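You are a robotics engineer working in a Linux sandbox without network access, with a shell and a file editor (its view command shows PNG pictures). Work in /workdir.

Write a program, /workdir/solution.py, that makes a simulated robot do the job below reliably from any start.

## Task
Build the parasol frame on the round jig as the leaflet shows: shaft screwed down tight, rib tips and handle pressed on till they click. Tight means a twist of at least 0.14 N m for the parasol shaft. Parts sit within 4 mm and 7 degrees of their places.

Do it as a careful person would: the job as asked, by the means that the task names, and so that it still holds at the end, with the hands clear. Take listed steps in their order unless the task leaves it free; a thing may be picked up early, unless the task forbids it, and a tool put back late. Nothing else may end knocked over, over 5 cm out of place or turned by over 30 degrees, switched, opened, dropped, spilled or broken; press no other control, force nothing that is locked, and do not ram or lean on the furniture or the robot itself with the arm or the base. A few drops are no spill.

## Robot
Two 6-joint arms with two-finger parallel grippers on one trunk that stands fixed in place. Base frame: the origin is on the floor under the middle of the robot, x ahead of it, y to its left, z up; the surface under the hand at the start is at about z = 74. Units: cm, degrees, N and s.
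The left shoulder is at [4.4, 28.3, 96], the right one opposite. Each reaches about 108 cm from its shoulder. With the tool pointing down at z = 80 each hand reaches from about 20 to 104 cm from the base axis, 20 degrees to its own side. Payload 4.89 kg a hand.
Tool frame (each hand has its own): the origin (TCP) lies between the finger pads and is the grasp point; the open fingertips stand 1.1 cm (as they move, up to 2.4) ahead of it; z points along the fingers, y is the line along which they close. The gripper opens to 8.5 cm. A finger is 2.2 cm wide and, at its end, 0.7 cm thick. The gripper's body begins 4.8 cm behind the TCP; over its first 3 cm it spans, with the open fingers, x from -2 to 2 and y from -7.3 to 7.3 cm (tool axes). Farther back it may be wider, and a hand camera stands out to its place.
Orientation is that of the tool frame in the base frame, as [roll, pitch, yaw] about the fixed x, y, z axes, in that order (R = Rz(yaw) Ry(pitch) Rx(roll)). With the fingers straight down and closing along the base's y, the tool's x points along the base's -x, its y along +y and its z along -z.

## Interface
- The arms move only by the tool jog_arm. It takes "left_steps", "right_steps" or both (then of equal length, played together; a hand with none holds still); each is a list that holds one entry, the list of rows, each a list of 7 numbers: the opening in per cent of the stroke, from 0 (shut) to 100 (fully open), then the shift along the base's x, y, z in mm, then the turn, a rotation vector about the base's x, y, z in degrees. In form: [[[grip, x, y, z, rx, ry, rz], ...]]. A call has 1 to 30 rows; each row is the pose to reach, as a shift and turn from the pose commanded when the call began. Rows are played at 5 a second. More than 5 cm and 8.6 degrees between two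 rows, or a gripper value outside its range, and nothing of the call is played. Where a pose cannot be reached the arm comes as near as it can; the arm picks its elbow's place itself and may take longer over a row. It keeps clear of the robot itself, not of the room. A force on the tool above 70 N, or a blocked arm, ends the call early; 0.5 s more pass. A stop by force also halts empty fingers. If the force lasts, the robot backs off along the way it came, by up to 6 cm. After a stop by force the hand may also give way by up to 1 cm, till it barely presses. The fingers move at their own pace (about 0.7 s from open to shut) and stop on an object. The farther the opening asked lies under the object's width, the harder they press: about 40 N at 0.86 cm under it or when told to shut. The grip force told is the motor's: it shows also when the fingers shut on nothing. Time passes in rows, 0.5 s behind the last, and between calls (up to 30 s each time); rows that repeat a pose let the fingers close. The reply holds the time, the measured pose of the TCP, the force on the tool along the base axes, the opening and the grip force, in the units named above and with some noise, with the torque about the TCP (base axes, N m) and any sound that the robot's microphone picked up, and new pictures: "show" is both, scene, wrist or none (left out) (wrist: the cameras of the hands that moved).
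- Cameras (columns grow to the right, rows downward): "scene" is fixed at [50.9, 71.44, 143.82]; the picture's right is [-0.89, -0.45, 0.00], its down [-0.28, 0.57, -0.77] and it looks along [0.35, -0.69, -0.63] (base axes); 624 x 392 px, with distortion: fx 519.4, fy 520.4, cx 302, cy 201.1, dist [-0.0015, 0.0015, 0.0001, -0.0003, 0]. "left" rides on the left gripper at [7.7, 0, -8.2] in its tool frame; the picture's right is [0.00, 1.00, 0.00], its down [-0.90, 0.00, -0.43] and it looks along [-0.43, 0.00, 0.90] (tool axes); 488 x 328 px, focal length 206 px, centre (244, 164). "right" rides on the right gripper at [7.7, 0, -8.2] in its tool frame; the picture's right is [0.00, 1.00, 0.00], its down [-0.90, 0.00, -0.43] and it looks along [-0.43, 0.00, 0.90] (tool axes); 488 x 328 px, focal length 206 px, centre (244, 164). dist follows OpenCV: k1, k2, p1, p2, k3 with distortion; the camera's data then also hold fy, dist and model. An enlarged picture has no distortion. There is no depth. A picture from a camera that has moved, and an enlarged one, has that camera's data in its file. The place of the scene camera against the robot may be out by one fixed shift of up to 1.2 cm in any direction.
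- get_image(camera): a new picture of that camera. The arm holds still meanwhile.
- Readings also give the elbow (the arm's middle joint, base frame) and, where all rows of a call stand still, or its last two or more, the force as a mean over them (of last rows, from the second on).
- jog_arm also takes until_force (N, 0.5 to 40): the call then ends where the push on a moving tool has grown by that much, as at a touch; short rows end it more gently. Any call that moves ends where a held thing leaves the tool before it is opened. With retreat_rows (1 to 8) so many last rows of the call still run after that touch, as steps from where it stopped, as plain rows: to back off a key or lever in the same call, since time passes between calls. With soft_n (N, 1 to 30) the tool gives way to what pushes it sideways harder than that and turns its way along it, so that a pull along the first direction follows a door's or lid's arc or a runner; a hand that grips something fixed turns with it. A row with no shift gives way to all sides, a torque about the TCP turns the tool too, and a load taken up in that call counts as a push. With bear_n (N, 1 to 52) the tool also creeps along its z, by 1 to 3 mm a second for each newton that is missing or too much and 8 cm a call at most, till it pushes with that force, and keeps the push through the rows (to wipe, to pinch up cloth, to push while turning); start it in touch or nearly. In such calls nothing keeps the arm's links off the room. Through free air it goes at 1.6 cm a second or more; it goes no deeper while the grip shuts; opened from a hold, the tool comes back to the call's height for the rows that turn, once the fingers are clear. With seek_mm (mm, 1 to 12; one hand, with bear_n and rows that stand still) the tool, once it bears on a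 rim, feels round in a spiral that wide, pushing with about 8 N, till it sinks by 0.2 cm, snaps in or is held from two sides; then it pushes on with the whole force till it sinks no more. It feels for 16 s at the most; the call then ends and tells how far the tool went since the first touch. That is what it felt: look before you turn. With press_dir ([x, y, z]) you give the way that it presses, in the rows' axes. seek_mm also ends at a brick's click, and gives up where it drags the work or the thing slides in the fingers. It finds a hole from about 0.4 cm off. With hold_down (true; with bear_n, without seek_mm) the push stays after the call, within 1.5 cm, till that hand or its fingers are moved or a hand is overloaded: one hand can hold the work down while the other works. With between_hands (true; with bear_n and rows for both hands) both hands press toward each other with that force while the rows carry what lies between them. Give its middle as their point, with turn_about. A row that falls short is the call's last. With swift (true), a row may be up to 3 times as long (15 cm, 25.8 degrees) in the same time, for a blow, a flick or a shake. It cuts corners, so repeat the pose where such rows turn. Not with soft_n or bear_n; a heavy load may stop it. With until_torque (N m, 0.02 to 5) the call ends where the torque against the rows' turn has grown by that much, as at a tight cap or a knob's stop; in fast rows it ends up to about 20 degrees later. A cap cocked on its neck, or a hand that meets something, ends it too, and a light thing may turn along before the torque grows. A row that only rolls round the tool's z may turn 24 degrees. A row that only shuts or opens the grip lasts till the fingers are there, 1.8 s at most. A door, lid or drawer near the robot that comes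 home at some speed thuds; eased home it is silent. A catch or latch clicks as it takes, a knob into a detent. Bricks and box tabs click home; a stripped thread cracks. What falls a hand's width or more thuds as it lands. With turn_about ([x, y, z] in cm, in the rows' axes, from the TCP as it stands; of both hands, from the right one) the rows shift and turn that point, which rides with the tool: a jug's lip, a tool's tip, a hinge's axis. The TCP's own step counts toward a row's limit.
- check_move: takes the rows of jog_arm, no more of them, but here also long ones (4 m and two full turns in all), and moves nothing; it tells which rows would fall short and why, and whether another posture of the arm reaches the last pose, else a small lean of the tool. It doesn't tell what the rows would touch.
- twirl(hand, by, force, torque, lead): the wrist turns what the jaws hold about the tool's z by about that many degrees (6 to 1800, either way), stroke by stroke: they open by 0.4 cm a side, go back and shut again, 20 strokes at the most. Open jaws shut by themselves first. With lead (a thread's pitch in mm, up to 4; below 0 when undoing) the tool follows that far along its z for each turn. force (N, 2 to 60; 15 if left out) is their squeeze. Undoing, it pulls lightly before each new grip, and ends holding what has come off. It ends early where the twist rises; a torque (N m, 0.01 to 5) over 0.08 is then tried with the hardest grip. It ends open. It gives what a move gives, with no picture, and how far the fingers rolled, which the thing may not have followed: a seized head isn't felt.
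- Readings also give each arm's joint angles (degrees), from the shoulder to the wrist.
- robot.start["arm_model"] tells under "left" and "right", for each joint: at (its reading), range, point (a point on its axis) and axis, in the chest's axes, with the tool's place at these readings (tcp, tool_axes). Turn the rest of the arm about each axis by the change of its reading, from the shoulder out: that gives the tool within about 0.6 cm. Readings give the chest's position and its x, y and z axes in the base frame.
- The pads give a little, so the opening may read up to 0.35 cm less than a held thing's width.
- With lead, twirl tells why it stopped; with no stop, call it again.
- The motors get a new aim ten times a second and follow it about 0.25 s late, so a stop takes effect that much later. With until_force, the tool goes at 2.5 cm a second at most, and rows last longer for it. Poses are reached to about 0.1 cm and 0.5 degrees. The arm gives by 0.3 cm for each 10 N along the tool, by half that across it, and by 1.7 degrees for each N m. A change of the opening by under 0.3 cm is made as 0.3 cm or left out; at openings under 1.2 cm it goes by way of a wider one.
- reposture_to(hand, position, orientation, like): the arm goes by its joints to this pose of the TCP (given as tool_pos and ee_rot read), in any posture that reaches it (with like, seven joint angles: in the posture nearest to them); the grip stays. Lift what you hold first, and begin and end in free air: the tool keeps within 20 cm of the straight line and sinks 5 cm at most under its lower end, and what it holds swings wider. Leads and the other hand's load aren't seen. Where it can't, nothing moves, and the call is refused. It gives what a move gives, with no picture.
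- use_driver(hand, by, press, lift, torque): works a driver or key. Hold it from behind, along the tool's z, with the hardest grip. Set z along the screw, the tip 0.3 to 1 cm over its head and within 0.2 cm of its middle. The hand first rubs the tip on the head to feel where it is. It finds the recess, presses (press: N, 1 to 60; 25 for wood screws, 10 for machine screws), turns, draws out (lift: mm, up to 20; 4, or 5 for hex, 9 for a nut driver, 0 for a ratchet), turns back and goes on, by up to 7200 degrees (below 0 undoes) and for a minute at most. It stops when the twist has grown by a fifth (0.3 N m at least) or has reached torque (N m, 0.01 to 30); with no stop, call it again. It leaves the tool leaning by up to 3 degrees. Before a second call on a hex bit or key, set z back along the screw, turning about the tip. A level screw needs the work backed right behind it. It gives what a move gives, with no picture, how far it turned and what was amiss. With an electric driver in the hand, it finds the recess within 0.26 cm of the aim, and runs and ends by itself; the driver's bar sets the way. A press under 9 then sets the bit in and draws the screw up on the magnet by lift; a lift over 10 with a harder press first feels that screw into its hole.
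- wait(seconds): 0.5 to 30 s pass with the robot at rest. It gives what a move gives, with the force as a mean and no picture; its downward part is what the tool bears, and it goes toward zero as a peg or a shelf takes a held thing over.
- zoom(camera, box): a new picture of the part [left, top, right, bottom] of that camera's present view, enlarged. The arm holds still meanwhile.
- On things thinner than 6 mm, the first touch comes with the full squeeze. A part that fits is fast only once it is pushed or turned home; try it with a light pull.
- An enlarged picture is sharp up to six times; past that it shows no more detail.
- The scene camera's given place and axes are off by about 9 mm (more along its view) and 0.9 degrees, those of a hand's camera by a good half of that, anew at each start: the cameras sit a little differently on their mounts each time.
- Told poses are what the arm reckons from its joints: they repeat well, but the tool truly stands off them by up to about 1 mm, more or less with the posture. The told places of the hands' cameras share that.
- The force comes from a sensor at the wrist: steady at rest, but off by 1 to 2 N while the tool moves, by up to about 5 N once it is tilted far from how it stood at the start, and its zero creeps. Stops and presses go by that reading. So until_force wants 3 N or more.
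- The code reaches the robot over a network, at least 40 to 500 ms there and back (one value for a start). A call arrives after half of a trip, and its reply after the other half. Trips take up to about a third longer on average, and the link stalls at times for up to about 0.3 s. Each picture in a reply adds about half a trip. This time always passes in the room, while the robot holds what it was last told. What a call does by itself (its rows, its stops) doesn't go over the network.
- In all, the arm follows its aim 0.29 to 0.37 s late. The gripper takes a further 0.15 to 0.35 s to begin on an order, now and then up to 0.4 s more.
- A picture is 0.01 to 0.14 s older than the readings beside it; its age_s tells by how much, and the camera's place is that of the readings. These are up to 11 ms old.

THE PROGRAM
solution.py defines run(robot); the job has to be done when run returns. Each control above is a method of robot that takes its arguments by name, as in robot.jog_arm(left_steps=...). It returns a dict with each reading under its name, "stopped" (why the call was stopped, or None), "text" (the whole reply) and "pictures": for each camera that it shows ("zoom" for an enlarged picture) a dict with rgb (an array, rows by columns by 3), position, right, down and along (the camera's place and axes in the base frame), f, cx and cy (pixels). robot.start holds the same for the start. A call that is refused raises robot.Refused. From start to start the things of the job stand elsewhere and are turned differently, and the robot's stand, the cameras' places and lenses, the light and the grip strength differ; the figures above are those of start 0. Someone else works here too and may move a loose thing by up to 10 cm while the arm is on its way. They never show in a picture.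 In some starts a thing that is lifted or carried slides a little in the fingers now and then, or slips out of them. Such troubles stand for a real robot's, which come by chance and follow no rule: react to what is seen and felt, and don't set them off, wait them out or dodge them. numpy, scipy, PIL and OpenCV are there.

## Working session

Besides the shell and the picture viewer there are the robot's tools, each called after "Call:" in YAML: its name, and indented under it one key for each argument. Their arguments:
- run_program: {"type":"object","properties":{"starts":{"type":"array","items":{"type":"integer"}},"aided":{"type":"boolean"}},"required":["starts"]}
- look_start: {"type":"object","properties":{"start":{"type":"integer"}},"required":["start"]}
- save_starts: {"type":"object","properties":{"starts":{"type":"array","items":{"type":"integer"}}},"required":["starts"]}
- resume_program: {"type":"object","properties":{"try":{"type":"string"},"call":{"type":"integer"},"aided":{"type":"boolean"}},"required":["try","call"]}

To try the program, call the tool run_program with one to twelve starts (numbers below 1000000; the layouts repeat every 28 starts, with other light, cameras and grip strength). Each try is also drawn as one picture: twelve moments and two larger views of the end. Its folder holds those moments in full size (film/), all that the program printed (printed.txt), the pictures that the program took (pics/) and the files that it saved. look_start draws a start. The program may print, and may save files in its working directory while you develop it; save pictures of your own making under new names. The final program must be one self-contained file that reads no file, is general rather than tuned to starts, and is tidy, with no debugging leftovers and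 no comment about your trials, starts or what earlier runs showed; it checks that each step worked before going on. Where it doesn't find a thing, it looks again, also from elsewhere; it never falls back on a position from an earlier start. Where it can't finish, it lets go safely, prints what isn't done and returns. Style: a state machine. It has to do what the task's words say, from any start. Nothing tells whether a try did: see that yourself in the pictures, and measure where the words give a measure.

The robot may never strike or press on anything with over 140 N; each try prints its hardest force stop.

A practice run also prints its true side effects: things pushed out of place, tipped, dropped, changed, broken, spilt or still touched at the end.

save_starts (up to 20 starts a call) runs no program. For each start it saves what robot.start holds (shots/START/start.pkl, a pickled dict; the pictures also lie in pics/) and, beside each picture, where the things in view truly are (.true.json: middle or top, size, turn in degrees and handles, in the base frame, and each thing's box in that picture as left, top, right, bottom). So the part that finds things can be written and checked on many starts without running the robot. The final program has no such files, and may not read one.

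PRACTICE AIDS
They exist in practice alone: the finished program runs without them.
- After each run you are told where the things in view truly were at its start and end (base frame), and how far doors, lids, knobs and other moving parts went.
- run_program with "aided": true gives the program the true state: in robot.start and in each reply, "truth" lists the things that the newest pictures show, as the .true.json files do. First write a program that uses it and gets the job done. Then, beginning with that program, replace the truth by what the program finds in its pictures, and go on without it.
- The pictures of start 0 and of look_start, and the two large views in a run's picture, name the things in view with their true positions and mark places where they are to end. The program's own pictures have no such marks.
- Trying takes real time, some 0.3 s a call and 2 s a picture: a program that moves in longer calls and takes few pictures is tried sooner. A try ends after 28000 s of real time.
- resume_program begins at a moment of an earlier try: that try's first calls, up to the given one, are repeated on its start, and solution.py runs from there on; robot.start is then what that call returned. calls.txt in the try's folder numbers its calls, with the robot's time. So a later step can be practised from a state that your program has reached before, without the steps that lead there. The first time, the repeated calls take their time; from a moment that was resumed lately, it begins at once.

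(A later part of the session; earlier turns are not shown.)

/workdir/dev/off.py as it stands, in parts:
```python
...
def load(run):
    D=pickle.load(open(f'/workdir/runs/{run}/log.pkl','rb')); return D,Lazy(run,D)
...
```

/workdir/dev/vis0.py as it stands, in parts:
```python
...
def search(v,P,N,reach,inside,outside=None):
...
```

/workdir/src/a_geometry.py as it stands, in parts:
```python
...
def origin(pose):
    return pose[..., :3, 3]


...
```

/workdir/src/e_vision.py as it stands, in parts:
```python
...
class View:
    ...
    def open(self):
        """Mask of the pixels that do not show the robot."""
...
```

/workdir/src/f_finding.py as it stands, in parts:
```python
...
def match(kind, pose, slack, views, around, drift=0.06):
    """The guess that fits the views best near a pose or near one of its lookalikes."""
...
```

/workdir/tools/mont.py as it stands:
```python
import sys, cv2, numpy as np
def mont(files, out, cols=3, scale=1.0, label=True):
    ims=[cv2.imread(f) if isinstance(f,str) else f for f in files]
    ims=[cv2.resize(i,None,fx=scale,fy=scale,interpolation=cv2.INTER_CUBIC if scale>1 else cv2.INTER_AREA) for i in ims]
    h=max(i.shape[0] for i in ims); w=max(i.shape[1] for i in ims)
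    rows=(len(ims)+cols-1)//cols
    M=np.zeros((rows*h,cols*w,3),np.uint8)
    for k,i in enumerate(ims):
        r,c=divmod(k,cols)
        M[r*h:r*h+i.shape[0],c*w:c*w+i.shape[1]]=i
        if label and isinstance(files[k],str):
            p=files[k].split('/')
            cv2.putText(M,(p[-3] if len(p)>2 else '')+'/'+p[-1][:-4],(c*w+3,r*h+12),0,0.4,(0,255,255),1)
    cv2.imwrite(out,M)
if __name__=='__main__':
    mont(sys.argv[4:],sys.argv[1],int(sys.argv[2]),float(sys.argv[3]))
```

```bash
cd /workdir && cat src/f_finding.py src/h_survey.py
```

```text
# ---------------------------------------------------------------- finding things on the table

GRID = 0.25
BERTHED = (0.3, 0.3, 0.06, 0.5, 0.5, 1)
RESTING = (1.0, 1.0, 0.06, 0.3, 0.3, 15)
HELD_FAST = (0.03, 0.08, 0.04, 0.5, 0.7, 0.5)
SLID = (0.4, 0.1, 0.4, 0.7, 6, 0.7)
ASKEW = (1.0, 1.0, 1.0, 15, 15, 15)


def lattice(low, high, level, step):
    xs, ys = np.meshgrid(np.arange(low[0], high[0], step), np.arange(low[1], high[1], step), indexing="ij")
    return np.stack([xs, ys, np.full(xs.shape, float(level))], -1)


def fuse(material, views, points):
    """Mean likeness of points to a material; near and steep views count most."""
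    total, weight = 0, 1e-12
    for view in views:
        values, rays = view.shows(material, points), origin(view.pose) - points
        trust = np.isfinite(values) * np.abs(rays[..., 2]) / (rays ** 2).sum(-1) ** 2
        total, weight = total + trust * np.nan_to_num(values), weight + trust
    return (total / weight).astype(np.float32)


def table_corners(views, level):
    """The near right and the far left corner of the green top."""
    points = lattice((10, -110), (160, 110), level, 0.5)
    mask = cv2.morphologyEx((fuse(green, views, points) > 0.5).astype(np.uint8), cv2.MORPH_OPEN, np.ones((5, 5)))
    count, labels, sizes, _ = cv2.connectedComponentsWithStats(mask)
    if count < 2:
        raise Trouble("the table is not in sight")
    top = np.isin(labels, 1 + np.flatnonzero(sizes[1:, 4] > 0.3 * sizes[1:, 4].max()))
    rows, columns = (np.flatnonzero(sums > 0.25 * sums.max()) for sums in (top.sum(1), top.sum(0)))
    return points[rows[0], columns[0]], points[rows[-1], columns[-1]]


def stencil(pieces):
    """Weights that tell the footprint of convex pieces from a band round it."""
    half = int(max(np.abs(piece[:, :2]).max() for piece in pieces) / GRID) + 5
    inside = np.zeros((2 * half + 1,) * 2, np.uint8)
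    for piece in pieces:
        cv2.fillConvexPoly(inside, cv2.convexHull(np.rint(half + piece[:, 1::-1] / GRID).astype(np.int32)), 1)
    band = cv2.dilate(inside, cv2.getStructuringElement(cv2.MORPH_ELLIPSE, (7, 7))) - inside
    return (inside / inside.sum() - band / band.sum()).astype(np.float32)


def match(kind, pose, slack, views, around, drift=0.06):
    """The guess that fits the views best near a pose or near one of its lookalikes."""
    def fit(start):
        guess = Guess(kind, start, slack, around=around)
        if views:
            refine([guess], views, np.clip(0.12 * kind.radius, 0.6, 3), drift)
        return guess

    first = fit(pose)
    others = [fit(first.pose @ lookalike) for lookalike in kind.lookalikes if first.rating > 0.25]
    best = max([first] + others, key=lambda guess: guess.rating)
    best.pose = kind.spun_like(best.pose, pose)
    return best


def distinct(kind, scores, poses, most):
    """The best scored poses that differ from each other."""
    kept, centred = [], frame(kind.middle)
    for i in np.argsort(scores)[::-1]:
        if scores[i] < 0.15 or len(kept) == most:
            break
        if not any(within(kind.spun_like(poses[i], other) @ centred, other @ centred, 1.2, 25) for other in kept):
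            kept.append(poses[i])
    return kept


class Search:
    """Looks for things in a set of views. Each find is added to `things`, which are not found twice."""

    def __init__(self, views, table, things, drift=0.06):
        self.views, self.corners, self.things, self.drift = views, table, things, drift
        self.table = lattice(*table, table[0][2], GRID)
        self.maps = {}

    @property
    def solids(self):
        return [solid for thing in self.things for solid in thing.solids]

    def floor(self):
        """The table's points, raised to the tops of the holders on it."""
        points = self.table.copy()
        for top in (thing.solids[0] for thing in self.things if not thing.kind.stations):
            points[gaps([top], self.table + 0.3 * Z, 0) < 0, 2] = origin(top.pose)[2] + top.half[2]
        return points

    def chart(self, kind, material, floor, height):
        """Likeness to a material at a height over the floor, without what known things account for."""
        points = floor + height * Z
        if not kind.stations:
            return fuse(material, self.views, points) * (floor[..., 2] == self.table[..., 2])
        if (material, height) not in self.maps:
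            self.maps[material, height] = fuse(material, self.views, points)
        alike = [solid for thing in self.things if material in thing.kind.shapes for solid in thing.solids]
        return self.maps[material, height] * (gaps(alike, points, 0.3) > 0)

    def sightings(self, kind):
        """Resting poses whose footprints stand out in the charts."""
        floor, rated = self.floor(), []
        for leaning in kind.leanings:
            rests = kind.rests(leaning, min(ROUND, np.degrees(0.45 / min(kind.radius, 8))))
            charts = {material: self.chart(kind, material, floor, min(apply(rests[0], np.vstack(pieces))[:, 2].mean(), 2.5))
                      for material, pieces in kind.shapes.items()}
            for rest in rests:
                score = sum(cv2.filter2D(charts[material], -1, stencil([apply(rest, piece) for piece in pieces]))
                            for material, pieces in kind.shapes.items())
                rated.append((score.max(), frame(floor.reshape(-1, 3)[score.argmax()]) @ rest))
        return distinct(kind, *zip(*rated), 6 + 2 * len(kind.leanings))

    def strays(self, kind, spot, step=0.25, count=40000):
        """Poses in any attitude round a spot that fill space of the kind's colours in which nothing known stands."""
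        low, high = np.clip([spot - 19, spot + 19], *self.corners)
        points = np.stack([lattice(low, high + step, low[2] + height, step) for height in np.arange(0, 11, step)])
        space = np.array([np.max([fuse(material, self.views, layer) for material in kind.shapes], 0) for layer in points])
        space[space > 0.2] *= gaps(self.solids, points[space > 0.2], 0.15) > 0
        seeds = points[space - uniform_filter(space, int((2 * np.ptp(kind.points, axis=0).min() + 1) / step)) > 0.35]
        if not len(seeds):
            return []
        random, reach = np.random.default_rng(0), np.ptp(kind.points, axis=0) / 2 + 1
        probes = random.uniform(-reach, reach, (20000, 3))
        outside = gaps(kind.solids, probes + kind.middle, 0)
        inner, band = probes[outside < -0.08][:50], probes[np.abs(outside - 0.6) < 0.2][:50]

        def score(poses):
            within, around = (map_coordinates(space, (apply(poses, each) - low).T[[2, 0, 1]] / step, order=1).T.mean(-1)
                              for each in (inner, band))
            return within - around

        poses = frame(random.choice(seeds, count), Rotation.random(count, random).as_matrix())
        poses = poses @ frame(-random.choice(inner, count))
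        poses = poses[angle_between(poses[:, :3, 2], Z) < max(kind.leanings) + 60]
        poses = poses[np.argsort(np.concatenate([score(some) for some in np.array_split(poses, 10)]))[-200:]]
        for spread in np.geomspace(0.5, 0.05, 20):
            shifts, turns = random.normal(0, spread, (2, 40, 3)) * np.linspace(0, 1, 40)[:, None]
            trials = poses[:, None] @ frame(shifts * reach / 2, Rotation.from_rotvec(turns * reach / reach.max() / 1.5).as_matrix())
            poses = trials[np.arange(len(poses)), score(trials).argmax(1)]
        return distinct(kind, score(poses), poses @ frame(-kind.middle), 8)

    def berths(self, kind):
        """Poses in the holders' berths that no known thing takes up."""
        poses = [thing.pose @ berth for thing in self.things for berth in thing.kind.berths.get(kind, [])]
        return [pose for pose in poses if all(norm(origin(pose) - origin(thing.pose)) > 1 for thing in self.things)]

    def test(self, kind, pose, slack):
        """Refines a pose in the views that show it largest."""
        middle = apply(pose, kind.middle)
        views = [view for view in self.views if np.isfinite(view.shows(green, apply(pose, kind.points))).mean() > 0.4]
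        views.sort(key=lambda view: view.grain(middle))
        coarsest = max([kind.radius / 60] + [1.5 * view.grain(middle) for view in views[:2]])
        views = [view for view in views if view.grain(middle) < coarsest][:4 + int(kind.radius / 4)]
        return match(kind, pose, slack, views, self.solids, self.drift)

    def misses(self, thing):
        """Whether the views show that a known thing has left its place."""
        others = Search(self.views, self.corners, [other for other in self.things if other is not thing])
        guess = others.test(thing.kind, thing.pose, BERTHED)
        return guess.seen > 1 and guess.support < 0.22

    def has_room(self, guess):
        """Whether a guess lies on the table and outside of the known things."""
        centres = carried(guess.kind, guess.pose)[:, :3]
        on_table = (centres[:, 0] < self.table[-1, -1, 0] - 1) & (centres[:, 1] > self.table[0, 0, 1] + 1)
        return (on_table & (gaps(guess.around, centres, 0) > 0)).mean() > 0.85

    def astray(self, kind, seats, spot):
        """Guesses in the seats and round a spot, made with all that might be taken for the kind masked out."""
        alike = grown([solid for thing in self.things if thing.kind in (kind, LEAFLET) for solid in thing.solids], 0.1)
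        search = Search([view.without(alike) for view in self.views], self.corners, self.things)
        guesses = [search.test(kind, pose, ASKEW) for pose in search.strays(kind, spot)]
        return [self.test(kind, pose, ASKEW) for pose in seats] + list(filter(self.has_room, guesses))

    def right_way_round(self, rib):
        """A rib's bar looks the same end for end; the bright spigot tells how it lies."""
        poses = rib @ RIB_CHORD @ turn(Z, [0, 180]) @ inv(RIB_CHORD)
        return poses[fuse(steel, self.views, apply(poses @ RIB_END, np.outer([0.3, 0.6, 0.9], Z))).sum(1).argmax()]

    def find(self, kind, seats=(), spot=None):
        """The best supported thing of a kind, or None. If one was lost at a spot, it need not lie flat."""
        berthed = [guess for pose in self.berths(kind) if (guess := self.test(kind, pose, BERTHED)).rating > 0.4]
        resting = berthed or [guess for pose in self.sightings(kind)
                              if (guess := self.test(kind, pose, RESTING)).rating > 0.52 and self.has_room(guess)]
        need, astray = max([0.52] + [guess.rating + 0.06 for guess in resting]), []
        if spot is not None and not berthed and need < 0.92:
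            astray = [guess for guess in self.astray(kind, seats, spot) if guess.rating > need]
        if not resting + astray:
            return None
        pose = max(resting + astray, key=lambda guess: guess.rating).pose
        self.things.append(Thing(kind, self.right_way_round(pose) if kind is RIB and not berthed else pose, bool(astray)))
        return self.things[-1]
# ---------------------------------------------------------------- getting to know the workplace

TABLE_HEIGHT = 74.0
TALLEST_THING = 27.0
CALIBRATION_AIMS = [(-18, 0, 0), (-14, 28, 0), (-14, -28, 0), (-20, 0, 0), (-5, 30, 0), (-5, -30, 0), (-18, 0, 0)]
INVENTORY = {LEAFLET: 1, RACK: 1, STAND: 1, TRAY: 1, CROWN: 1, HANDLE: 1, RUNNER: 1, SHAFT: 1, KEEPER: 1, TIP: 6, RIB: 6}


def novelty(cameras, used):
    """How far camera poses are from the most alike of those used before, in cm and degrees."""
    return np.min([norm(origin(cameras) - origin(pose), axis=-1) + angle_between(cameras[..., :3, 2], pose[:3, 2])
                   + 0.3 * angle_between(cameras[..., :3, 0], pose[:3, 0]) for pose in used] or [0], axis=0)


def furnish(cell, views, level):
    """Takes the table's place from the views. It stands in a corner, with a door frame before it in the right wall."""
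    (front, right, _), (back, _, _) = cell.table = table_corners(views, level)
    cell.furniture = [block((0, 200), (-200, 200), (0, level)), block((back, 200), (-200, 200), (0, 250)),
                      block((0, 200), (-200, right), (0, 250)), block((0, front - 6), (-200, right + 3), (0, 250))]


def unexplored(cell):
    """A stand-in for whatever may be on the table."""
    near, far = cell.table
    return Thing(Kind("unknown", [block(*zip(near, far + TALLEST_THING * Z))], {}), frame())


def orient(cell, spread):
    """Finds the table and the jig from places that vary by `spread`, and calibrates both hand cameras on the jig."""
    overview = [arm.first_view for arm in cell.arms]
    for arm in cell.arms:
        arm.opening = 1.5
        arm.travel(frame([68, -20 * arm.sign, 114] + spread * cell.random.uniform([-1, -1, 0], 1)) @ DOWN)
        overview.append(arm.picture())
        arm.lens.balance(overview[-1].raw)
    furnish(cell, overview, TABLE_HEIGHT)
    jig = Search(overview, cell.table, [], drift=0.6).find(JIG)
    if jig is None:
        raise Trouble("the jig is not in sight")
    cell.things, guesses = [unexplored(cell)], []
    for arm in cell.arms:
        arm.other.park()
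        views = []
        for aim in CALIBRATION_AIMS:
            used = [view.pose for view in views]
            arm.face(jig.middle, (38, 44, 52), lambda cameras: (lean(cameras) / 40) ** 2 - novelty(cameras, used) / 20, aim)
            views.append(arm.picture(apply(jig.pose, JIG.points)))
        guesses.append(Guess(JIG, jig.pose, (2, 2, 0.3, 0, 0, 5)))
        for reach in (1.2, 0.3):
            refine(guesses[-1:], views, reach, lens=arm.lens)
        if guesses[-1].support < 0.6:
            raise Trouble(f"the {arm.side} camera's pictures of the jig do not agree")
    offset, rotation = difference(guesses[1].pose, guesses[0].pose)
    jig.pose = about(jig.middle, twist(np.r_[offset, rotation] / 2)) @ guesses[0].pose
    return jig


def survey(cell, jig, fitted, earlier, seats, spot):
    """Looks over the whole table, from other camera poses than the `earlier` ones, and finds the loose things anew.

    If a part for one of the `seats` was lost at a `spot`, that is looked at more closely. Returns the camera poses.
    """
    known = [thing for thing in cell.things if thing.kind in INVENTORY]
    (_, right, level), (_, left, _) = cell.table
    patches = [shift(jig.middle[0], y, level) for y in np.linspace(left - 22, right + 16, 9)]
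    patches += [] if spot is None else list(frame(np.clip(spot + ring(4, 0, 4), *cell.table) + 3 * Z))
    views, used = [], []
    for patch in sorted(patches, key=lambda patch: -patch[1, 3]):
        arm = cell.left if patch[1, 3] > jig.middle[1] else cell.right
        arm.other.park()
        arm.face(origin(patch), (36, 42, 48),
                 lambda cameras: ((lean(cameras) - 28) / 13) ** 2 + cameras[..., 2, 3] / 20
                 - novelty(cameras, earlier + used) / 30)
        views += [arm.picture(), arm.picture(apply(patch, ring(13, 0)))]
        used.append(views[-1].pose)
    furnish(cell, views, origin(jig.pose)[2])
    search = Search(views, cell.table, [jig] + fitted)
    search.things = [thing for thing in search.things if not (thing.kind is RIB and search.misses(thing))]
    for kind, count in INVENTORY.items():
        for _ in range(count - sum(thing.kind is kind for thing in search.things)):
            poses = [seat.pose for seat in seats if seat.kind is kind]
            if not search.find(kind, poses, spot if poses else None):
                search.things += [thing for thing in known if thing.kind is kind and not kind.stations]
                break
    cell.things = search.things
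    return used
```

```bash
cd /workdir && cat runs/022_start39/printed.txt | cut -c1-200; grep -n "found\|!!\|SURVEY\|NUDGE" runs/022_start39/trace.txt | cut -c1-150
```

```text
PICK: the crown is not where it was seen
PICK: the crown is not where it was seen
SET_DOWN: the right arm stopped on its way: stopped in row 4 (right hand): the held thing left the tool; the commanded pose is now the measured one
NUDGE: no hand reaches the rib tip
NUDGE: no hand reaches the rib tip
INSERT: the left arm stopped on its way: stopped in row 2 (left hand): the held thing left the tool; the commanded pose is now the measured one
PLAN: a rib tip is not in sight
PLAN: a rib tip is not in sight
PICK: the fingers closed to 1.66 cm on the rib tip, which is 1.0 cm wide
PICK: the rib tip is not where it was seen
NUDGE: no hand reaches the rib tip
NUDGE: no hand reaches the rib tip
NUDGE: no hand reaches the rib tip
NUDGE: no hand reaches the rib tip
Not done: rib tip, rib tip, rib tip, rib tip
t 3502.8 calls 1311 cpu 540 MB 426
43:SURVEY call 41 t 119.9
87:SURVEY call 83 t 247.3
125:  !! the crown is not where it was seen
127:SURVEY call 116 t 341.4
170:  found crown (array([ 85.94, -31.4 ,  76.97]), 'stray', np.float64(104.0))
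206:  !! the crown is not where it was seen
208:SURVEY call 175 t 516.5
251:  found crown (array([ 84.79, -43.06,  75.68]), 'flat', np.float64(43.0))
1014:  !! the right arm stopped on its way: stopped in row 4 (right hand): the held thing left the tool; the commanded pose is now the measured one
1018:SURVEY call 757 t 2068.1
1060:  found rib tip (array([ 72.2 , -50.29,  75.35]), 'flat', np.float64(89.0))
1061:  found rib tip (array([ 75.08, -44.84,  75.32]), 'flat', np.float64(91.0))
1062:  found rib tip (array([ 78.05, -39.37,  75.34]), 'flat', np.float64(91.0))
1063:  found rib tip (array([ 79.52, -36.61,  75.32]), 'flat', np.float64(89.0))
1064:  found rib tip (array([ 85.69, -16.16,  78.47]), 'stray', np.float64(100.0))
1066:NUDGE call 798 t 2151.9
1067:  !! no hand reaches the rib tip
1069:SURVEY call 798 t 2151.9
1113:  found rib tip (array([ 75.05, -44.72,  75.32]), 'flat', np.float64(89.0))
1114:  found rib tip (array([ 72.14, -50.27,  75.31]), 'flat', np.float64(91.0))
1115:  found rib tip (array([ 79.45, -36.55,  75.29]), 'flat', np.float64(91.0))
1116:  found rib tip (array([ 78.01, -39.26,  75.3 ]), 'flat', np.float64(89.0))
1117:  found rib tip (array([ 84.44, -13.8 ,  78.71]), 'stray', np.float64(102.0))
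1119:NUDGE call 841 t 2268.1
1120:  !! no hand reaches the rib tip
1122:SURVEY call 841 t 2268.1
1165:  found rib tip (array([ 72.19, -50.28,  75.38]), 'flat', np.float64(91.0))
1166:  found rib tip (array([ 75.04, -44.82,  75.36]), 'flat', np.float64(91.0))
1167:  found rib tip (array([ 79.48, -36.59,  75.31]), 'flat', np.float64(91.0))
1168:  found rib tip (array([ 77.99, -39.34,  75.36]), 'flat', np.float64(91.0))
1169:  found rib tip None
1209:  !! the left arm stopped on its way: stopped in row 2 (left hand): the held thing left the tool; the commanded pose is now the measured one
1213:SURVEY call 911 t 2493.2
1255:  found rib tip (array([88.33, 12.18, 74.43]), 'flat', np.float64(89.0))
1256:  found rib tip (array([ 79.45, -36.52,  75.27]), 'flat', np.float64(91.0))
1257:  found rib tip (array([ 77.96, -39.24,  75.28]), 'flat', np.float64(89.0))
1258:  found rib tip (array([ 74.92, -44.73,  75.28]), 'flat', np.float64(89.0))
1259:  found rib tip None
1333:  !! a rib tip is not in sight
1335:SURVEY call 1001 t 2712.6
1378:  found rib tip (array([ 75.04, -44.81,  75.3 ]), 'flat', np.float64(89.0))
1379:  found rib tip (array([ 78.04, -39.23,  75.34]), 'flat', np.float64(89.0))
1380:  found rib tip (array([ 79.48, -36.56,  75.33]), 'flat', np.float64(89.0))
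1381:  found rib tip None
1383:  !! a rib tip is not in sight
1385:SURVEY call 1043 t 2801.9
1428:  found rib tip (array([ 75.03, -44.77,  75.24]), 'flat', np.float64(91.0))
1429:  found rib tip (array([ 79.31, -36.49,  75.31]), 'flat', np.float64(91.0))
1430:  found rib tip (array([ 77.86, -39.2 ,  75.29]), 'flat', np.float64(89.0))
1431:  found rib tip None
1450:  !! the fingers closed to 1.66 cm on the rib tip, which is 1.0 cm wide
1453:SURVEY call 1094 t 2940.4
1497:  found rib tip (array([ 75.16, -44.74,  75.3 ]), 'flat', np.float64(91.0))
1498:  found rib tip (array([ 78.12, -39.17,  75.33]), 'flat', np.float64(89.0))
1499:  found rib tip (array([ 79.54, -36.48,  75.28]), 'flat', np.float64(91.0))
1500:  found rib tip (array([ 85.66, -16.66,  80.37]), 'stray', np.float64(39.0))
1508:  !! the rib tip is not where it was seen
1510:SURVEY call 1140 t 3045.2
1556:  found rib tip (array([ 75.1 , -44.67,  75.3 ]), 'flat', np.float64(89.0))
1557:  found rib tip (array([ 78.02, -39.14,  75.33]), 'flat', np.float64(91.0))
1558:  found rib tip (array([ 79.45, -36.37,  75.33]), 'flat', np.float64(89.0))
1559:  found rib tip (array([ 85.43, -13.02,  77.27]), 'stray', np.float64(96.0))
1561:NUDGE call 1185 t 3135.7
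1562:  !! no hand reaches the rib tip
1564:SURVEY call 1185 t 3135.7
1606:  found leaflet None
1607:  found rib tip (array([ 75.12, -44.74,  75.34]), 'flat', np.float64(91.0))
1608:  found rib tip (array([ 78.07, -39.21,  75.32]), 'flat', np.float64(89.0))
1609:  found rib tip (array([ 79.5 , -36.49,  75.31]), 'flat', np.float64(89.0))
1610:  found rib tip (array([ 85.43, -13.61,  76.98]), 'stray', np.float64(112.0))
1612:NUDGE call 1226 t 3243.5
1613:  !! no hand reaches the rib tip
1615:SURVEY call 1226 t 3243.5
1657:  found leaflet None
1658:  found rib tip (array([ 75.14, -44.67,  75.34]), 'flat', np.float64(89.0))
1659:  found rib tip (array([ 78.09, -39.14,  75.36]), 'flat', np.float64(91.0))
1660:  found rib tip (array([ 79.52, -36.39,  75.37]), 'flat', np.float64(91.0))
1661:  found rib tip (array([ 85.15, -14.64,  77.34]), 'stray', np.float64(90.0))
1663:NUDGE call 1267 t 3351.8
1664:  !! no hand reaches the rib tip
1666:SURVEY call 1267 t 3351.8
1710:  found rib tip (array([ 75.1 , -44.61,  75.3 ]), 'flat', np.float64(89.0))
1711:  found rib tip (array([ 78.07, -39.17,  75.3 ]), 'flat', np.float64(91.0))
1712:  found rib tip (array([ 79.34, -36.28,  75.31]), 'flat', np.float64(91.0))
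1713:  found rib tip (array([ 85.27, -14.28,  77.35]), 'stray', np.float64(91.0))
1715:NUDGE call 1310 t 3466.9
1716:  !! no hand reaches the rib tip
```

```bash
cd /workdir && sed -n 43,256p runs/022_start39/trace.txt | grep -v "zoom\|get_image" | cut -c1-170 | awk 'NR<3 || /[A-Z]{4}|fit|found|!!|uf/' ; sed -n 998,1017p runs/022_start39/trace.txt | cut -c1-190; cat tools/drops.py; python3 tools/drops.py 022_start39
```

```text
SURVEY call 41 t 119.9
     42 r 15  [41.96, -30.0, 105.99] F [0.2, -0.3, -0.2] M [0.06, 0.03, 0.03] w 1.47 0.1  
MAKE_ROOM call 77 t 203.4
     79 r 12 uf [100.93, -7.05, 82.09] F [0.2, -1.6, -1.5] M [0.22, -0.1, 0.21] w 0.0 41.4  
     81 r 21 uf [105.55, -6.75, 82.35] F [-2.2, -1.3, 1.2] M [0.17, -0.24, 0.14] w 0.0 40.9  
SURVEY call 83 t 247.3
PLAN call 113 t 309.4
PICK call 113 t 309.4
  fit crown sup 0.01 seen 1.00 d [-0.05 -0.81  0.   -0.   -0.   -0.68]
  !! the crown is not where it was seen
RECOVER call 116 t 341.4
SURVEY call 116 t 341.4
  found crown (array([ 85.94, -31.4 ,  76.97]), 'stray', np.float64(104.0))
PLAN call 158 t 430.3
PICK call 158 t 430.3
  fit crown sup 0.89 seen 1.00 d [-0.01 -0.1   0.07 -0.51 -0.19 -0.09]
  fit crown sup 0.78 seen 1.00 d [-0.02 -0.01 -0.02  0.07  0.16  0.02]
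  fit crown sup 0.73 seen 1.00 d [-0.04 -0.01 -0.03  0.42  0.32  0.12]
  fit crown sup 0.72 seen 1.00 d [-0.04 -0.01 -0.03  0.35  0.23  0.09]
  fit crown sup 0.72 seen 1.00 d [-0.04 -0.01 -0.03  0.31  0.17  0.09]
  fit crown sup 0.75 seen 1.00 d [-0.04 -0.   -0.03  0.22  0.12  0.07]
  fit crown sup 0.75 seen 1.00 d [-0.03  0.01 -0.03  0.4   0.11  0.1 ]
  fit crown sup 0.74 seen 1.00 d [-0.03  0.01 -0.02  0.33  0.07  0.08]
  fit crown sup 0.75 seen 1.00 d [-0.02  0.01 -0.01  0.12  0.07  0.02]
  fit crown sup 0.77 seen 1.00 d [-0.04  0.01 -0.03  0.37  0.    0.1 ]
     161 r 12 uf [87.36, -31.79, 78.39] F [-0.3, -0.5, 0.1] M [0.04, -0.05, -0.01] w 6.11 0.1  
     163 r 9 uf [87.35, -31.77, 81.87] F [-1.0, -1.2, -0.7] M [0.15, -0.11, -0.1] w 5.18 45.1  
SET_DOWN call 163 t 476.1
     164 r 10 uf [76.49, -32.69, 81.83] F [0.0, -1.0, -0.3] M [0.14, 0.0, -0.02] w 5.18 45.1  
     165 r 9 uf [82.96, -32.76, 83.21] F [0.5, -1.0, -1.6] M [0.16, 0.05, 0.08] w 5.18 45.4  
     166 r 9 uf [81.77, -47.49, 82.47] F [1.1, -0.4, -1.3] M [0.09, 0.1, 0.06] w 5.18 45.6  
     167 r 10 uf [83.73, -44.27, 80.97] F [1.2, -1.3, -1.9] M [0.15, -0.06, 0.16] w 5.18 45.5  
     168 r 9 uf [83.76, -44.27, 78.16] F [0.5, -1.2, -2.1] M [0.15, -0.12, 0.17] w 5.18 44.7  
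     169 r 18 uf [83.76, -44.22, 77.62] F [1.1, -1.7, -0.6] M [0.22, -0.08, 0.27] w 5.18 44.6  stopped in row 11 (right hand): the force on the tool changed by as mu
PLAN call 171 t 506.7
PICK call 171 t 506.7
  fit crown sup 0.16 seen 1.00 d [-0.08  0.4   0.12  2.85  1.63 -3.54]
  !! the crown is not where it was seen
RECOVER call 175 t 516.5
SURVEY call 175 t 516.5
  found crown (array([ 84.79, -43.06,  75.68]), 'flat', np.float64(43.0))
PLAN call 217 t 597.4
PICK call 217 t 597.4
     743 l 25  [42.01, 29.98, 106.03] F [1.5, -1.1, -0.5] M [0.19, 0.19, -0.01] w 4.74 0.0  
     744 r 10  [93.24, -32.68, 87.93] F [1.5, -1.1, -1.1] M [0.2, 0.13, 0.12] w 3.52 0.0  
     745 r 15  [76.84, -42.15, 81.51] F [2.0, -0.5, 0.0] M [0.09, 0.29, 0.01] w 3.52 0.0  
     746 zoom right pic 182
  fit rib tip sup 0.95 seen 1.00 d [ 0.03 -0.05 -0.01  0.01  1.01  0.01]
  fit rib tip sup 0.77 seen 1.00 d [ 0.   -0.02  0.04  0.01  0.43 -0.  ]
     747 r 11 uf [76.68, -42.15, 77.47] F [1.4, -0.9, -0.1] M [0.14, 0.19, 0.04] w 3.52 0.2  
     748 r 3  [76.77, -42.16, 77.55] F [1.3, -0.9, -0.1] M [0.14, 0.18, 0.03] w 3.52 0.0  
     749 r 3  [76.77, -42.14, 77.54] F [0.9, -1.1, -0.5] M [0.16, 0.14, 0.03] w 3.52 0.0  
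     750 r 15 uf [76.82, -42.15, 77.13] F [0.8, -0.4, 0.7] M [0.08, 0.13, 0.04] w 3.52 0.0  stopped in row 11 (right hand): the force on the tool changed by as mu
     751 r 3  [76.7, -42.18, 77.12] F [1.5, -1.0, 0.0] M [0.16, 0.23, 0.03] w 3.52 0.1  
     752 r 3  [76.72, -42.15, 77.23] F [1.5, -0.7, 0.2] M [0.12, 0.24, 0.03] w 2.56 19.5  
     753 r 9 uf [76.72, -42.17, 80.69] F [1.4, -0.4, 0.1] M [0.06, 0.21, 0.03] w 2.56 18.9  
SET_DOWN call 753 t 2052.7
     754 r 10 uf [74.08, -29.9, 88.4] F [1.0, -1.2, -0.2] M [0.18, 0.14, 0.01] w 2.56 19.6  
     755 r 7 uf [72.66, -24.13, 87.91] F [2.1, -1.1, -0.3] M [0.16, 0.28, 0.04] w 2.24 0.2 thud stopped in row 4 (right hand): the held thing left the tool; the comma
  !! the right arm stopped on its way: stopped in row 4 (right hand): the held thing left the tool; the commanded pose is now the measured one
RECOVER call 755 t 2063.4
     756 r 3  [72.63, -24.13, 87.95] F [1.1, -0.6, -0.2] M [0.08, 0.14, 0.04] w 3.17 0.1 thud 
     757 r 9 uf [72.64, -24.11, 90.95] F [2.0, -0.7, -0.3] M [0.1, 0.28, 0.0] w 3.17 0.0  
"""where injected parts truly came to rest"""
import sys,re,glob,pickle,numpy as np
NAME={'rib':'parasol rib','crown':'red crown','keeper disc':'keeper disc','shaft':'parasol shaft','runner':'red runner','handle':'red handle','rib tip':'red rib tip'}
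for d in sorted(glob.glob(f'/workdir/runs/{sys.argv[1]}*')):
    L=pickle.load(open(d+'/log.pkl','rb'))['log']; P=open(d+'/printed.txt').read(); jig=next(p for n,p in L[-1]['things'] if n=='jig')[:3,3]
    for k,at,call,rest in re.findall(r'inject (.*?) \[(.*?)\] (\d+)\n.*\n((?:(?!inject)[A-Z_]+:.*\n)*)',P):
        if len(sys.argv)>2 and k not in sys.argv[2].split(','): continue
        call=int(call); T=lambda a,b:[t for l in L if a<l['call']<b for t in l.get('truth') or [] if t['name']==NAME[k]]
        old=[t['centre'] for t in T(0,call)] or [[0,0,0]]; new=[t for t in T(call,call+48) if np.linalg.norm(np.subtract(old,t['centre']),axis=1).min()>.45]
        t=new[-1] if new else None
        print(d[-2:],k,(np.array(at.split(),float)-jig).round().astype(int),'->',t and ((t['centre']-jig).round(1).tolist(),t['yaw'],t['tilt']),'setbacks',rest.count('\n'))
```

```bash
cd /workdir && cat > tmp/a2.py <<'E'
exec(open('/workdir/dev/off.py').read())
D,V=load('022_start39'); L=D['log']
seen=set()
for i,l in enumerate(L):
    for t in l.get('truth') or []:
        if t['name'] in('red rib tip','red crown'):
            k=(t['name'],tuple(np.round(np.array(t['centre'])).tolist()))
            if k not in seen: seen.add(k); print(i,l['call'],l['tag'],t['name'],t['centre'],t.get('yaw'),t.get('tilt'))
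print([ (n,origin(p)) for n,p in L[-1]['things'] if n in('jig','tray')], D['snaps'][max(D['snaps'])]['table'])
E
python3 tmp/a2.py; sed -n 1195,1212p runs/022_start39/trace.txt | cut -c1-190;  sed -n 1432,1452p runs/022_start39/trace.txt | cut -c1-190
```

```text
0 2 orient red crown [91.4, -31.1, 76.8] 86.0 0
0 2 orient red rib tip [79.8, -36.7, 75.2] -119.0 90
0 2 orient red rib tip [78.3, -39.4, 75.2] -119.0 90
0 2 orient red rib tip [76.8, -42.1, 75.2] -119.0 90
0 2 orient red rib tip [75.3, -44.8, 75.2] -119.0 90
0 2 orient red rib tip [73.7, -47.5, 75.2] -119.0 90
0 2 orient red rib tip [72.2, -50.2, 75.2] -119.0 90
52 116 pick red crown [87.0, -31.4, 76.7] 95.0 104
80 175 pick red crown [85.5, -43.1, 76.5] 56.0 42
108 229 insert red crown [87.2, -14.0, 80.7] 31.0 1
110 237 check red crown [87.2, -14.0, 78.4] 31.0 0
177 715 pick red rib tip [84.5, -52.0, 74.5] -165.0 90
178 721 insert red rib tip [104.9, -24.1, 83.4] -107.0 69
180 741 check red rib tip [103.3, -23.1, 82.7] -108.0 69
183 760 survey red rib tip [53.2, -20.5, 0.5] 106.0 90
262 902 pick red rib tip [80.5, 6.0, 74.5] -60.0 90
263 913 survey red rib tip [88.3, 12.2, 74.5] 158.0 90
291 981 insert red rib tip [104.9, -3.7, 83.5] -6.0 68
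293 1000 check red rib tip [103.2, -4.7, 82.7] -4.0 68
349 1097 survey red rib tip [79.5, -36.5, 75.2] -118.0 90
[('jig', array([ 87.21, -13.99,  73.96])), ('tray', array([ 75.98, -43.38,  74.04]))] [[66.5, -74.0, 73.95610798758898], [125.0, 46.0, 73.95610798758898]]
     900 r 20  [42.03, -30.0, 106.06] F [1.0, -0.2, -0.9] M [0.05, 0.13, 0.02] w 3.52 0.0  
     901 l 19  [79.14, 5.21, 80.66] F [0.6, -0.5, -1.1] M [0.09, 0.03, 0.05] w 1.92 0.1  
     902 zoom left pic 262
  fit rib tip sup 0.97 seen 1.00 d [-0.   -0.02 -0.04 -0.08  0.01  0.01]
  fit rib tip sup 0.91 seen 1.00 d [-0.01  0.    0.17  0.04  0.02 -0.01]
     903 l 11 uf [79.75, 5.54, 76.98] F [0.3, -0.6, -0.7] M [0.1, -0.01, 0.05] w 1.92 0.0  
     904 l 15 uf [79.74, 5.5, 76.56] F [0.6, -0.4, -0.3] M [0.09, 0.04, 0.04] w 1.92 0.4  stopped in row 12 (left hand): the force on the tool changed by as muc
     905 l 3  [79.78, 5.46, 76.78] F [2.2, -3.1, 3.1] M [0.12, -0.01, 0.06] w 0.96 50.7  
     906 l 9 uf [79.69, 5.58, 80.05] F [0.7, -0.6, -1.6] M [0.11, 0.03, 0.03] w 0.96 51.1  
HOVER call 906 t 2477.2
INSERT call 906 t 2477.2
     907 l 8 uf [79.47, 7.86, 83.91] F [1.6, -0.8, -0.2] M [0.13, 0.19, 0.04] w 0.96 50.9  
     908 l 8 uf [86.06, 16.69, 84.76] F [-0.3, -0.2, -0.7] M [0.04, -0.1, 0.02] w 0.96 50.7  
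     909 l 9 uf [88.62, 15.0, 84.2] F [0.4, -0.2, -0.6] M [0.02, -0.01, 0.04] w 0.0 39.1  stopped in row 2 (left hand): the held thing left the tool; the comman
  !! the left arm stopped on its way: stopped in row 2 (left hand): the held thing left the tool; the commanded pose is now the measured one
RECOVER call 909 t 2488.5
     910 l 3  [88.63, 15.0, 84.22] F [0.3, -0.1, -0.8] M [0.0, -0.01, 0.04] w 0.99 0.1  
     911 l 9 uf [87.9, 14.95, 87.19] F [0.5, -1.2, -1.0] M [0.18, 0.02, 0.06] w 0.99 0.0  
PLAN call 1085 t 2897.7
  leg right rib tip w 2.55 c 1.3 lean 1.0 1.0 [ 80.44 -37.07  75.32] [ 84.17 -50.77  74.44]
PICK call 1085 t 2897.7
     1086 r 15  [79.23, -36.42, 81.54] F [0.8, -0.9, -0.6] M [0.14, 0.1, 0.02] w 3.52 0.0  
     1087 zoom right pic 347
  fit rib tip sup 0.79 seen 1.00 d [ 0.05 -0.01 -0.17  0.01  0.92  0.01]
  fit rib tip sup 0.95 seen 1.00 d [ 0.   -0.03  0.03  0.01  0.43 -0.  ]
PLAN call 1087 t 2920.1
  leg right rib tip w 1.0 c 2.0 lean 1.0 26.0 [ 78.39 -35.92  75.35] [87.27  3.35 82.24]
PICK call 1087 t 2920.1
     1088 r 18  [80.17, -36.82, 81.77] F [0.7, -1.4, -0.6] M [0.2, 0.1, 0.03] w 1.92 0.0  
     1089 zoom right pic 348
  fit rib tip sup 0.89 seen 1.00 d [-0.04 -0.04  0.   -0.53 -0.01  0.01]
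  fit rib tip sup 0.80 seen 1.00 d [ 0.01  0.01  0.15 -0.17  0.01  0.  ]
     1090 r 11 uf [80.17, -36.92, 78.1] F [1.0, -1.4, -0.5] M [0.2, 0.13, 0.05] w 1.92 0.0  
     1091 r 15 uf [80.17, -36.93, 77.24] F [1.3, -1.2, 0.7] M [0.18, 0.19, 0.04] w 1.92 0.1  
     1092 r 3  [80.17, -36.93, 77.26] F [0.6, -1.6, 0.1] M [0.22, 0.16, 0.04] w 1.66 50.9  
     1093 r 3  [80.16, -36.94, 77.24] F [0.3, -1.6, 0.0] M [0.17, 0.09, 0.04] w 1.95 0.2  
  !! the fingers closed to 1.66 cm on the rib tip, which is 1.0 cm wide
RECOVER call 1093 t 2937.7
     1094 r 9 uf [80.13, -36.9, 80.16] F [1.0, -1.5, -1.2] M [0.21, 0.15, 0.02] w 1.95 0.0  
```

```bash
cd /workdir && cat tools/slides.py; ls runs | cut -c1-3 | uniq -c | tr '\n' ' '; for p in 015 016 017 018 019 020; do python3 tools/drops.py $p "rib tip,runner,handle,keeper disc,crown,shaft" 2>&1 | tail -30; done
```

```text
import sys,glob,re,numpy as np
for r in sorted(sum((glob.glob(f'/workdir/runs/{p}*') for p in sys.argv[1:]),[])):
    try: L=open(r+'/trace.txt').read().split('\n')
    except: continue
    out=[];kind='';first=False;n=0
    for l in L:
        m=re.match(r'  leg \w+ (.*?) w ',l)
        if m: kind=m.group(1)
        if l.startswith('PICK'): first=True;n+=1
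        if 'left the tool' in l and '!!' in l or 'has left' in l: out.append('OUT:'+kind); first=False
        if l.startswith('  hold d') and first:
            first=False; d=np.array(l[l.index('[')+1:l.index(']')].split(),float)
            if np.abs(d[:3]).max()>.3 or np.abs(d[3:]).max()>3: out.append(f'{kind}({d[0]:.1f},{d[1]:.1f},{d[2]:.1f};{np.linalg.norm(d[3:]):.0f}°)')
    print(r.split('/')[-1],n,' '.join(out))
      1 002       1 003       1 004       1 005       4 006       1 007       1 008       1 009      12 018      12 019      12 020      12 021      10 022 Traceback (most recent call last):
  File "/workdir/tools/drops.py", line 5, in <module>
    L=pickle.load(open(d+'/log.pkl','rb'))['log']; P=open(d+'/printed.txt').read(); jig=next(p for n,p in L[-1]['things'] if n=='jig')[:3,3]
                  ~~~~^^^^^^^^^^^^^^^^^^^
FileNotFoundError: [Errno 2] No such file or directory: '/workdir/runs/018_start1/log.pkl'
Traceback (most recent call last):
  File "/workdir/tools/drops.py", line 5, in <module>
    L=pickle.load(open(d+'/log.pkl','rb'))['log']; P=open(d+'/printed.txt').read(); jig=next(p for n,p in L[-1]['things'] if n=='jig')[:3,3]
                  ~~~~^^^^^^^^^^^^^^^^^^^
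FileNotFoundError: [Errno 2] No such file or directory: '/workdir/runs/019_start28/log.pkl'
56 keeper disc [ 15 -41   4] -> ([15.4, -41.4, 0.5], -156.0, 0) setbacks 0
56 shaft [ -1 -27  14] -> ([-0.5, -26.9, 7.6], -99.0, 0) setbacks 7
57 crown [0 0 6] -> ([-0.0, -0.0, 4.4], 90.0, 0) setbacks 0
57 shaft [ 1 -1 15] -> ([1.1, -1.5, 13.4], -27.0, 0) setbacks 1
57 handle [-5 -8 17] -> ([-48.2, -1.8, -72.6], 84.0, 86) setbacks 7
59 crown [ 13 -38   6] -> ([12.7, -37.7, 2.8], 78.0, 0) setbacks 0
61 crown [  5 -21  10] -> ([-9.0, -20.6, 2.3], -157.0, 137) setbacks 10
63 crown [ 2 -4  8] -> ([3.6, -3.3, 3.8], 21.0, 41) setbacks 0
63 keeper disc [-3 -7  9] -> ([-4.0, -6.8, 1.7], 137.0, 0) setbacks 0
63 shaft [  9 -15  13] -> ([9.2, -15.3, 7.6], -110.0, 0) setbacks 7
65 keeper disc [  5 -10  10] -> ([3.3, -10.1, 1.7], -77.0, 0) setbacks 0
65 shaft [ 0 -3 15] -> ([-7.3, -12.5, 1.7], 135.0, 99) setbacks 0
65 runner [-11 -12  11] -> ([-14.4, -11.0, 1.1], -84.0, 84) setbacks 0
65 rib tip [-13 -20   4] -> ([-14.0, -18.8, 0.6], 145.0, 90) setbacks 0
65 rib tip [-15   4  14] -> ([-14.0, 10.2, 0.6], 126.0, 90) setbacks 0
66 crown [-2 -9 11] -> ([-4.5, -21.4, 2.3], 145.0, 137) setbacks 2
67 crown [ 2 -9 10] -> ([5.2, -3.4, 3.4], -65.0, 137) setbacks 2
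69 crown [ 3 -9  8] -> ([5.4, -4.5, 3.4], -144.0, 137) setbacks 0
69 runner [ 0  0 23] -> ([-0.1, -0.0, 11.5], -107.0, 0) setbacks 0
69 handle [ 2 -6 23] -> None setbacks 0
69 rib tip [-6 15 11] -> ([-14.3, 13.5, 0.5], 31.0, 90) setbacks 0
69 rib tip [ -9 -33   4] -> ([-11.0, -29.7, 0.5], -14.0, 90) setbacks 0
69 rib tip [-14 -16  12] -> ([-18.5, -6.5, 0.5], -58.0, 90) setbacks 0
```

```bash
cd /workdir && python3 tools/slides.py 021 022 | cut -c1-200
```

```text
021_start84 26 
021_start85 24 
021_start86 24 
021_start87 25 
021_start88 11 rib(-0.9,-0.1,1.4;17°) OUT:rib
021_start89 26 OUT:keeper disc OUT:rib tip OUT:rib tip
021_start90 23 rib tip(0.4,0.0,0.0;3°)
021_start91 23 
021_start92 25 OUT:rib OUT:rib rib(0.1,0.1,0.2;3°) handle(0.2,0.0,0.4;0°) OUT:rib tip rib tip(0.6,0.0,0.1;3°)
021_start93 24 rib(-0.1,0.0,0.1;3°) rib(0.1,0.0,0.2;3°) rib tip(0.5,0.0,0.0;1°)
021_start95 24 
021_start96 9 rib(-0.1,-0.0,0.2;4°)
022_start2 25 OUT:rib tip OUT:rib tip
022_start33 26 OUT:rib OUT:rib tip OUT:rib tip
022_start39 24 rib(0.0,0.0,-1.0;0°) OUT:rib tip OUT:rib tip
022_start64 27 OUT:rib OUT:rib rib(-0.5,0.0,0.6;4°) rib tip(-0.0,-0.0,0.1;10°)
022_start66 25 rib(0.3,-0.0,0.0;3°) OUT:rib tip OUT:rib tip
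022_start88 12 
022_start92 24 rib(0.0,-0.0,0.2;5°) shaft(3.1,0.1,-1.3;15°) handle(0.1,-0.0,0.4;0°) rib tip(-0.7,0.0,-0.3;7°) OUT:rib tip OUT:rib tip
022_start94 26 OUT:crown
022_start96 27 OUT:crown rib(-0.1,-0.0,0.3;4°) rib tip(-0.4,-0.0,-0.1;2°)
022_start97 31 
```

```bash
cd /workdir && cat > tools/outs.py <<'E'
"""where parts that slipped out came to rest"""
import sys,re,glob,pickle,numpy as np
NAME={'rib':'parasol rib','crown':'red crown','keeper disc':'keeper disc','shaft':'parasol shaft','runner':'red runner','handle':'red handle','rib tip':'red rib tip'}
for d in sorted(sum((glob.glob(f'/workdir/runs/{p}*') for p in sys.argv[1:]),[])):
    D=pickle.load(open(d+'/log.pkl','rb')); L=D['log']; jig=next(p for n,p in L[-1]['things'] if n=='jig')[:3,3]
    T=open(d+'/trace.txt').read().split('\n'); kind=state=''; t0=0
    for i,l in enumerate(T):
        if m:=re.match(r'  leg \w+ (.*?) w (\S+)',l): kind,w=m.groups()
        if m:=re.match(r'([A-Z_]+) call \d+ t (\S+)',l): state=m.group(1)
        if '!!' in l and ('left the tool' in l or 'has left' in l):
            j=next(k for k in range(i,0,-1) if re.match(r' +\d+ [lr] ',T[k])); call=int(T[j].split()[0]); at=np.array(eval(re.search(r'\[.*?\]',T[j]).group()))
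            f=lambda a,b:[t for l in L if a<l['call']<b for t in l.get('truth') or [] if t['name']==NAME[kind]]
            old=[t['centre'] for t in f(0,call)] or [[0,0,0]]; new=[t for t in f(call,call+48) if np.linalg.norm(np.subtract(old,t['centre']),axis=1).min()>.45]
            t=new[-1] if new else None
            print(d.split('/')[-1],kind,w,state,(at-jig).round().astype(int),'->',t and ((t['centre']-jig).round(1).tolist(),t['tilt'],'dist',np.linalg.norm((t['centre']-at)[:2]).round(1).item()))
E
python3 tools/outs.py 021 022
```

```text
021_start88 rib 0.4 OFFER [ 7 -1 12] -> ([10.0, 7.9, 1.6], 93, 'dist', 9.6)
021_start89 keeper disc 4.8 INSERT [  5 -18  11] -> ([4.6, -18.3, 0.4], 0, 'dist', 0.3)
021_start89 rib tip 1.0 INSERT [-17  29  35] -> ([13.7, -7.4, 0.5], 90, 'dist', 48.1)
021_start89 rib tip 1.0 INSERT [ 14 -14   9] -> ([12.0, -15.4, 0.5], 90, 'dist', 2.6)
021_start92 rib 0.4 INSERT [-3 41 12] -> ([0.3, 40.5, 5.0], 69, 'dist', 3.0)
021_start92 rib 0.4 INSERT [-1 41 12] -> ([-0.8, 40.6, 4.3], 66, 'dist', 0.6)
021_start92 rib tip 2.55 SET_DOWN [-9 -9 15] -> ([-26.6, 1.6, -73.5], 90, 'dist', 20.5)
022_start2 rib tip 1.0 PICK [  2 -28   6] -> ([0.2, -23.5, 0.6], 90, 'dist', 4.8)
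022_start2 rib tip 2.55 SET_DOWN [  3 -38   3] -> ([3.1, -37.5, 0.5], 90, 'dist', 0.6)
022_start33 rib 0.4 PICK [-12  23   7] -> None
022_start33 rib tip 1.0 PICK [ -1 -22   6] -> ([-4.5, -19.6, 0.5], 90, 'dist', 4.0)
022_start33 rib tip 1.0 PICK [ 11 -30   6] -> ([10.2, -28.2, 0.5], 90, 'dist', 2.0)
022_start39 rib tip 2.55 SET_DOWN [-15 -10  14] -> ([-34.0, -6.5, -73.5], 90, 'dist', 19.8)
022_start39 rib tip 1.0 INSERT [ 1 29 10] -> ([1.1, 26.2, 0.5], 90, 'dist', 2.8)
022_start64 rib 0.4 PICK [-3 38  7] -> None
022_start64 rib 0.4 HOVER [-5 36  8] -> ([-1.4, 35.2, 4.5], 75, 'dist', 3.2)
022_start66 rib tip 1.0 INSERT [  1 -27   7] -> ([-0.1, -24.8, 0.6], 90, 'dist', 2.8)
022_start66 rib tip 2.55 SET_DOWN [ -2 -43   7] -> ([-0.9, -42.3, 1.4], 90, 'dist', 1.5)
022_start92 rib tip 1.0 INSERT [-10 -14  10] -> ([-14.2, -15.6, 0.5], 90, 'dist', 3.9)
022_start92 rib tip 2.55 SET_DOWN [ -5 -38   5] -> ([-3.7, -35.8, 0.5], 90, 'dist', 2.9)
022_start94 crown 5.2 INSERT [-12 -52   7] -> ([-13.3, -55.5, 2.6], 41, 'dist', 3.6)
022_start96 crown 5.2 INSERT [ -9 -12  10] -> ([-11.7, -10.6, 2.5], 41, 'dist', 2.8)
```

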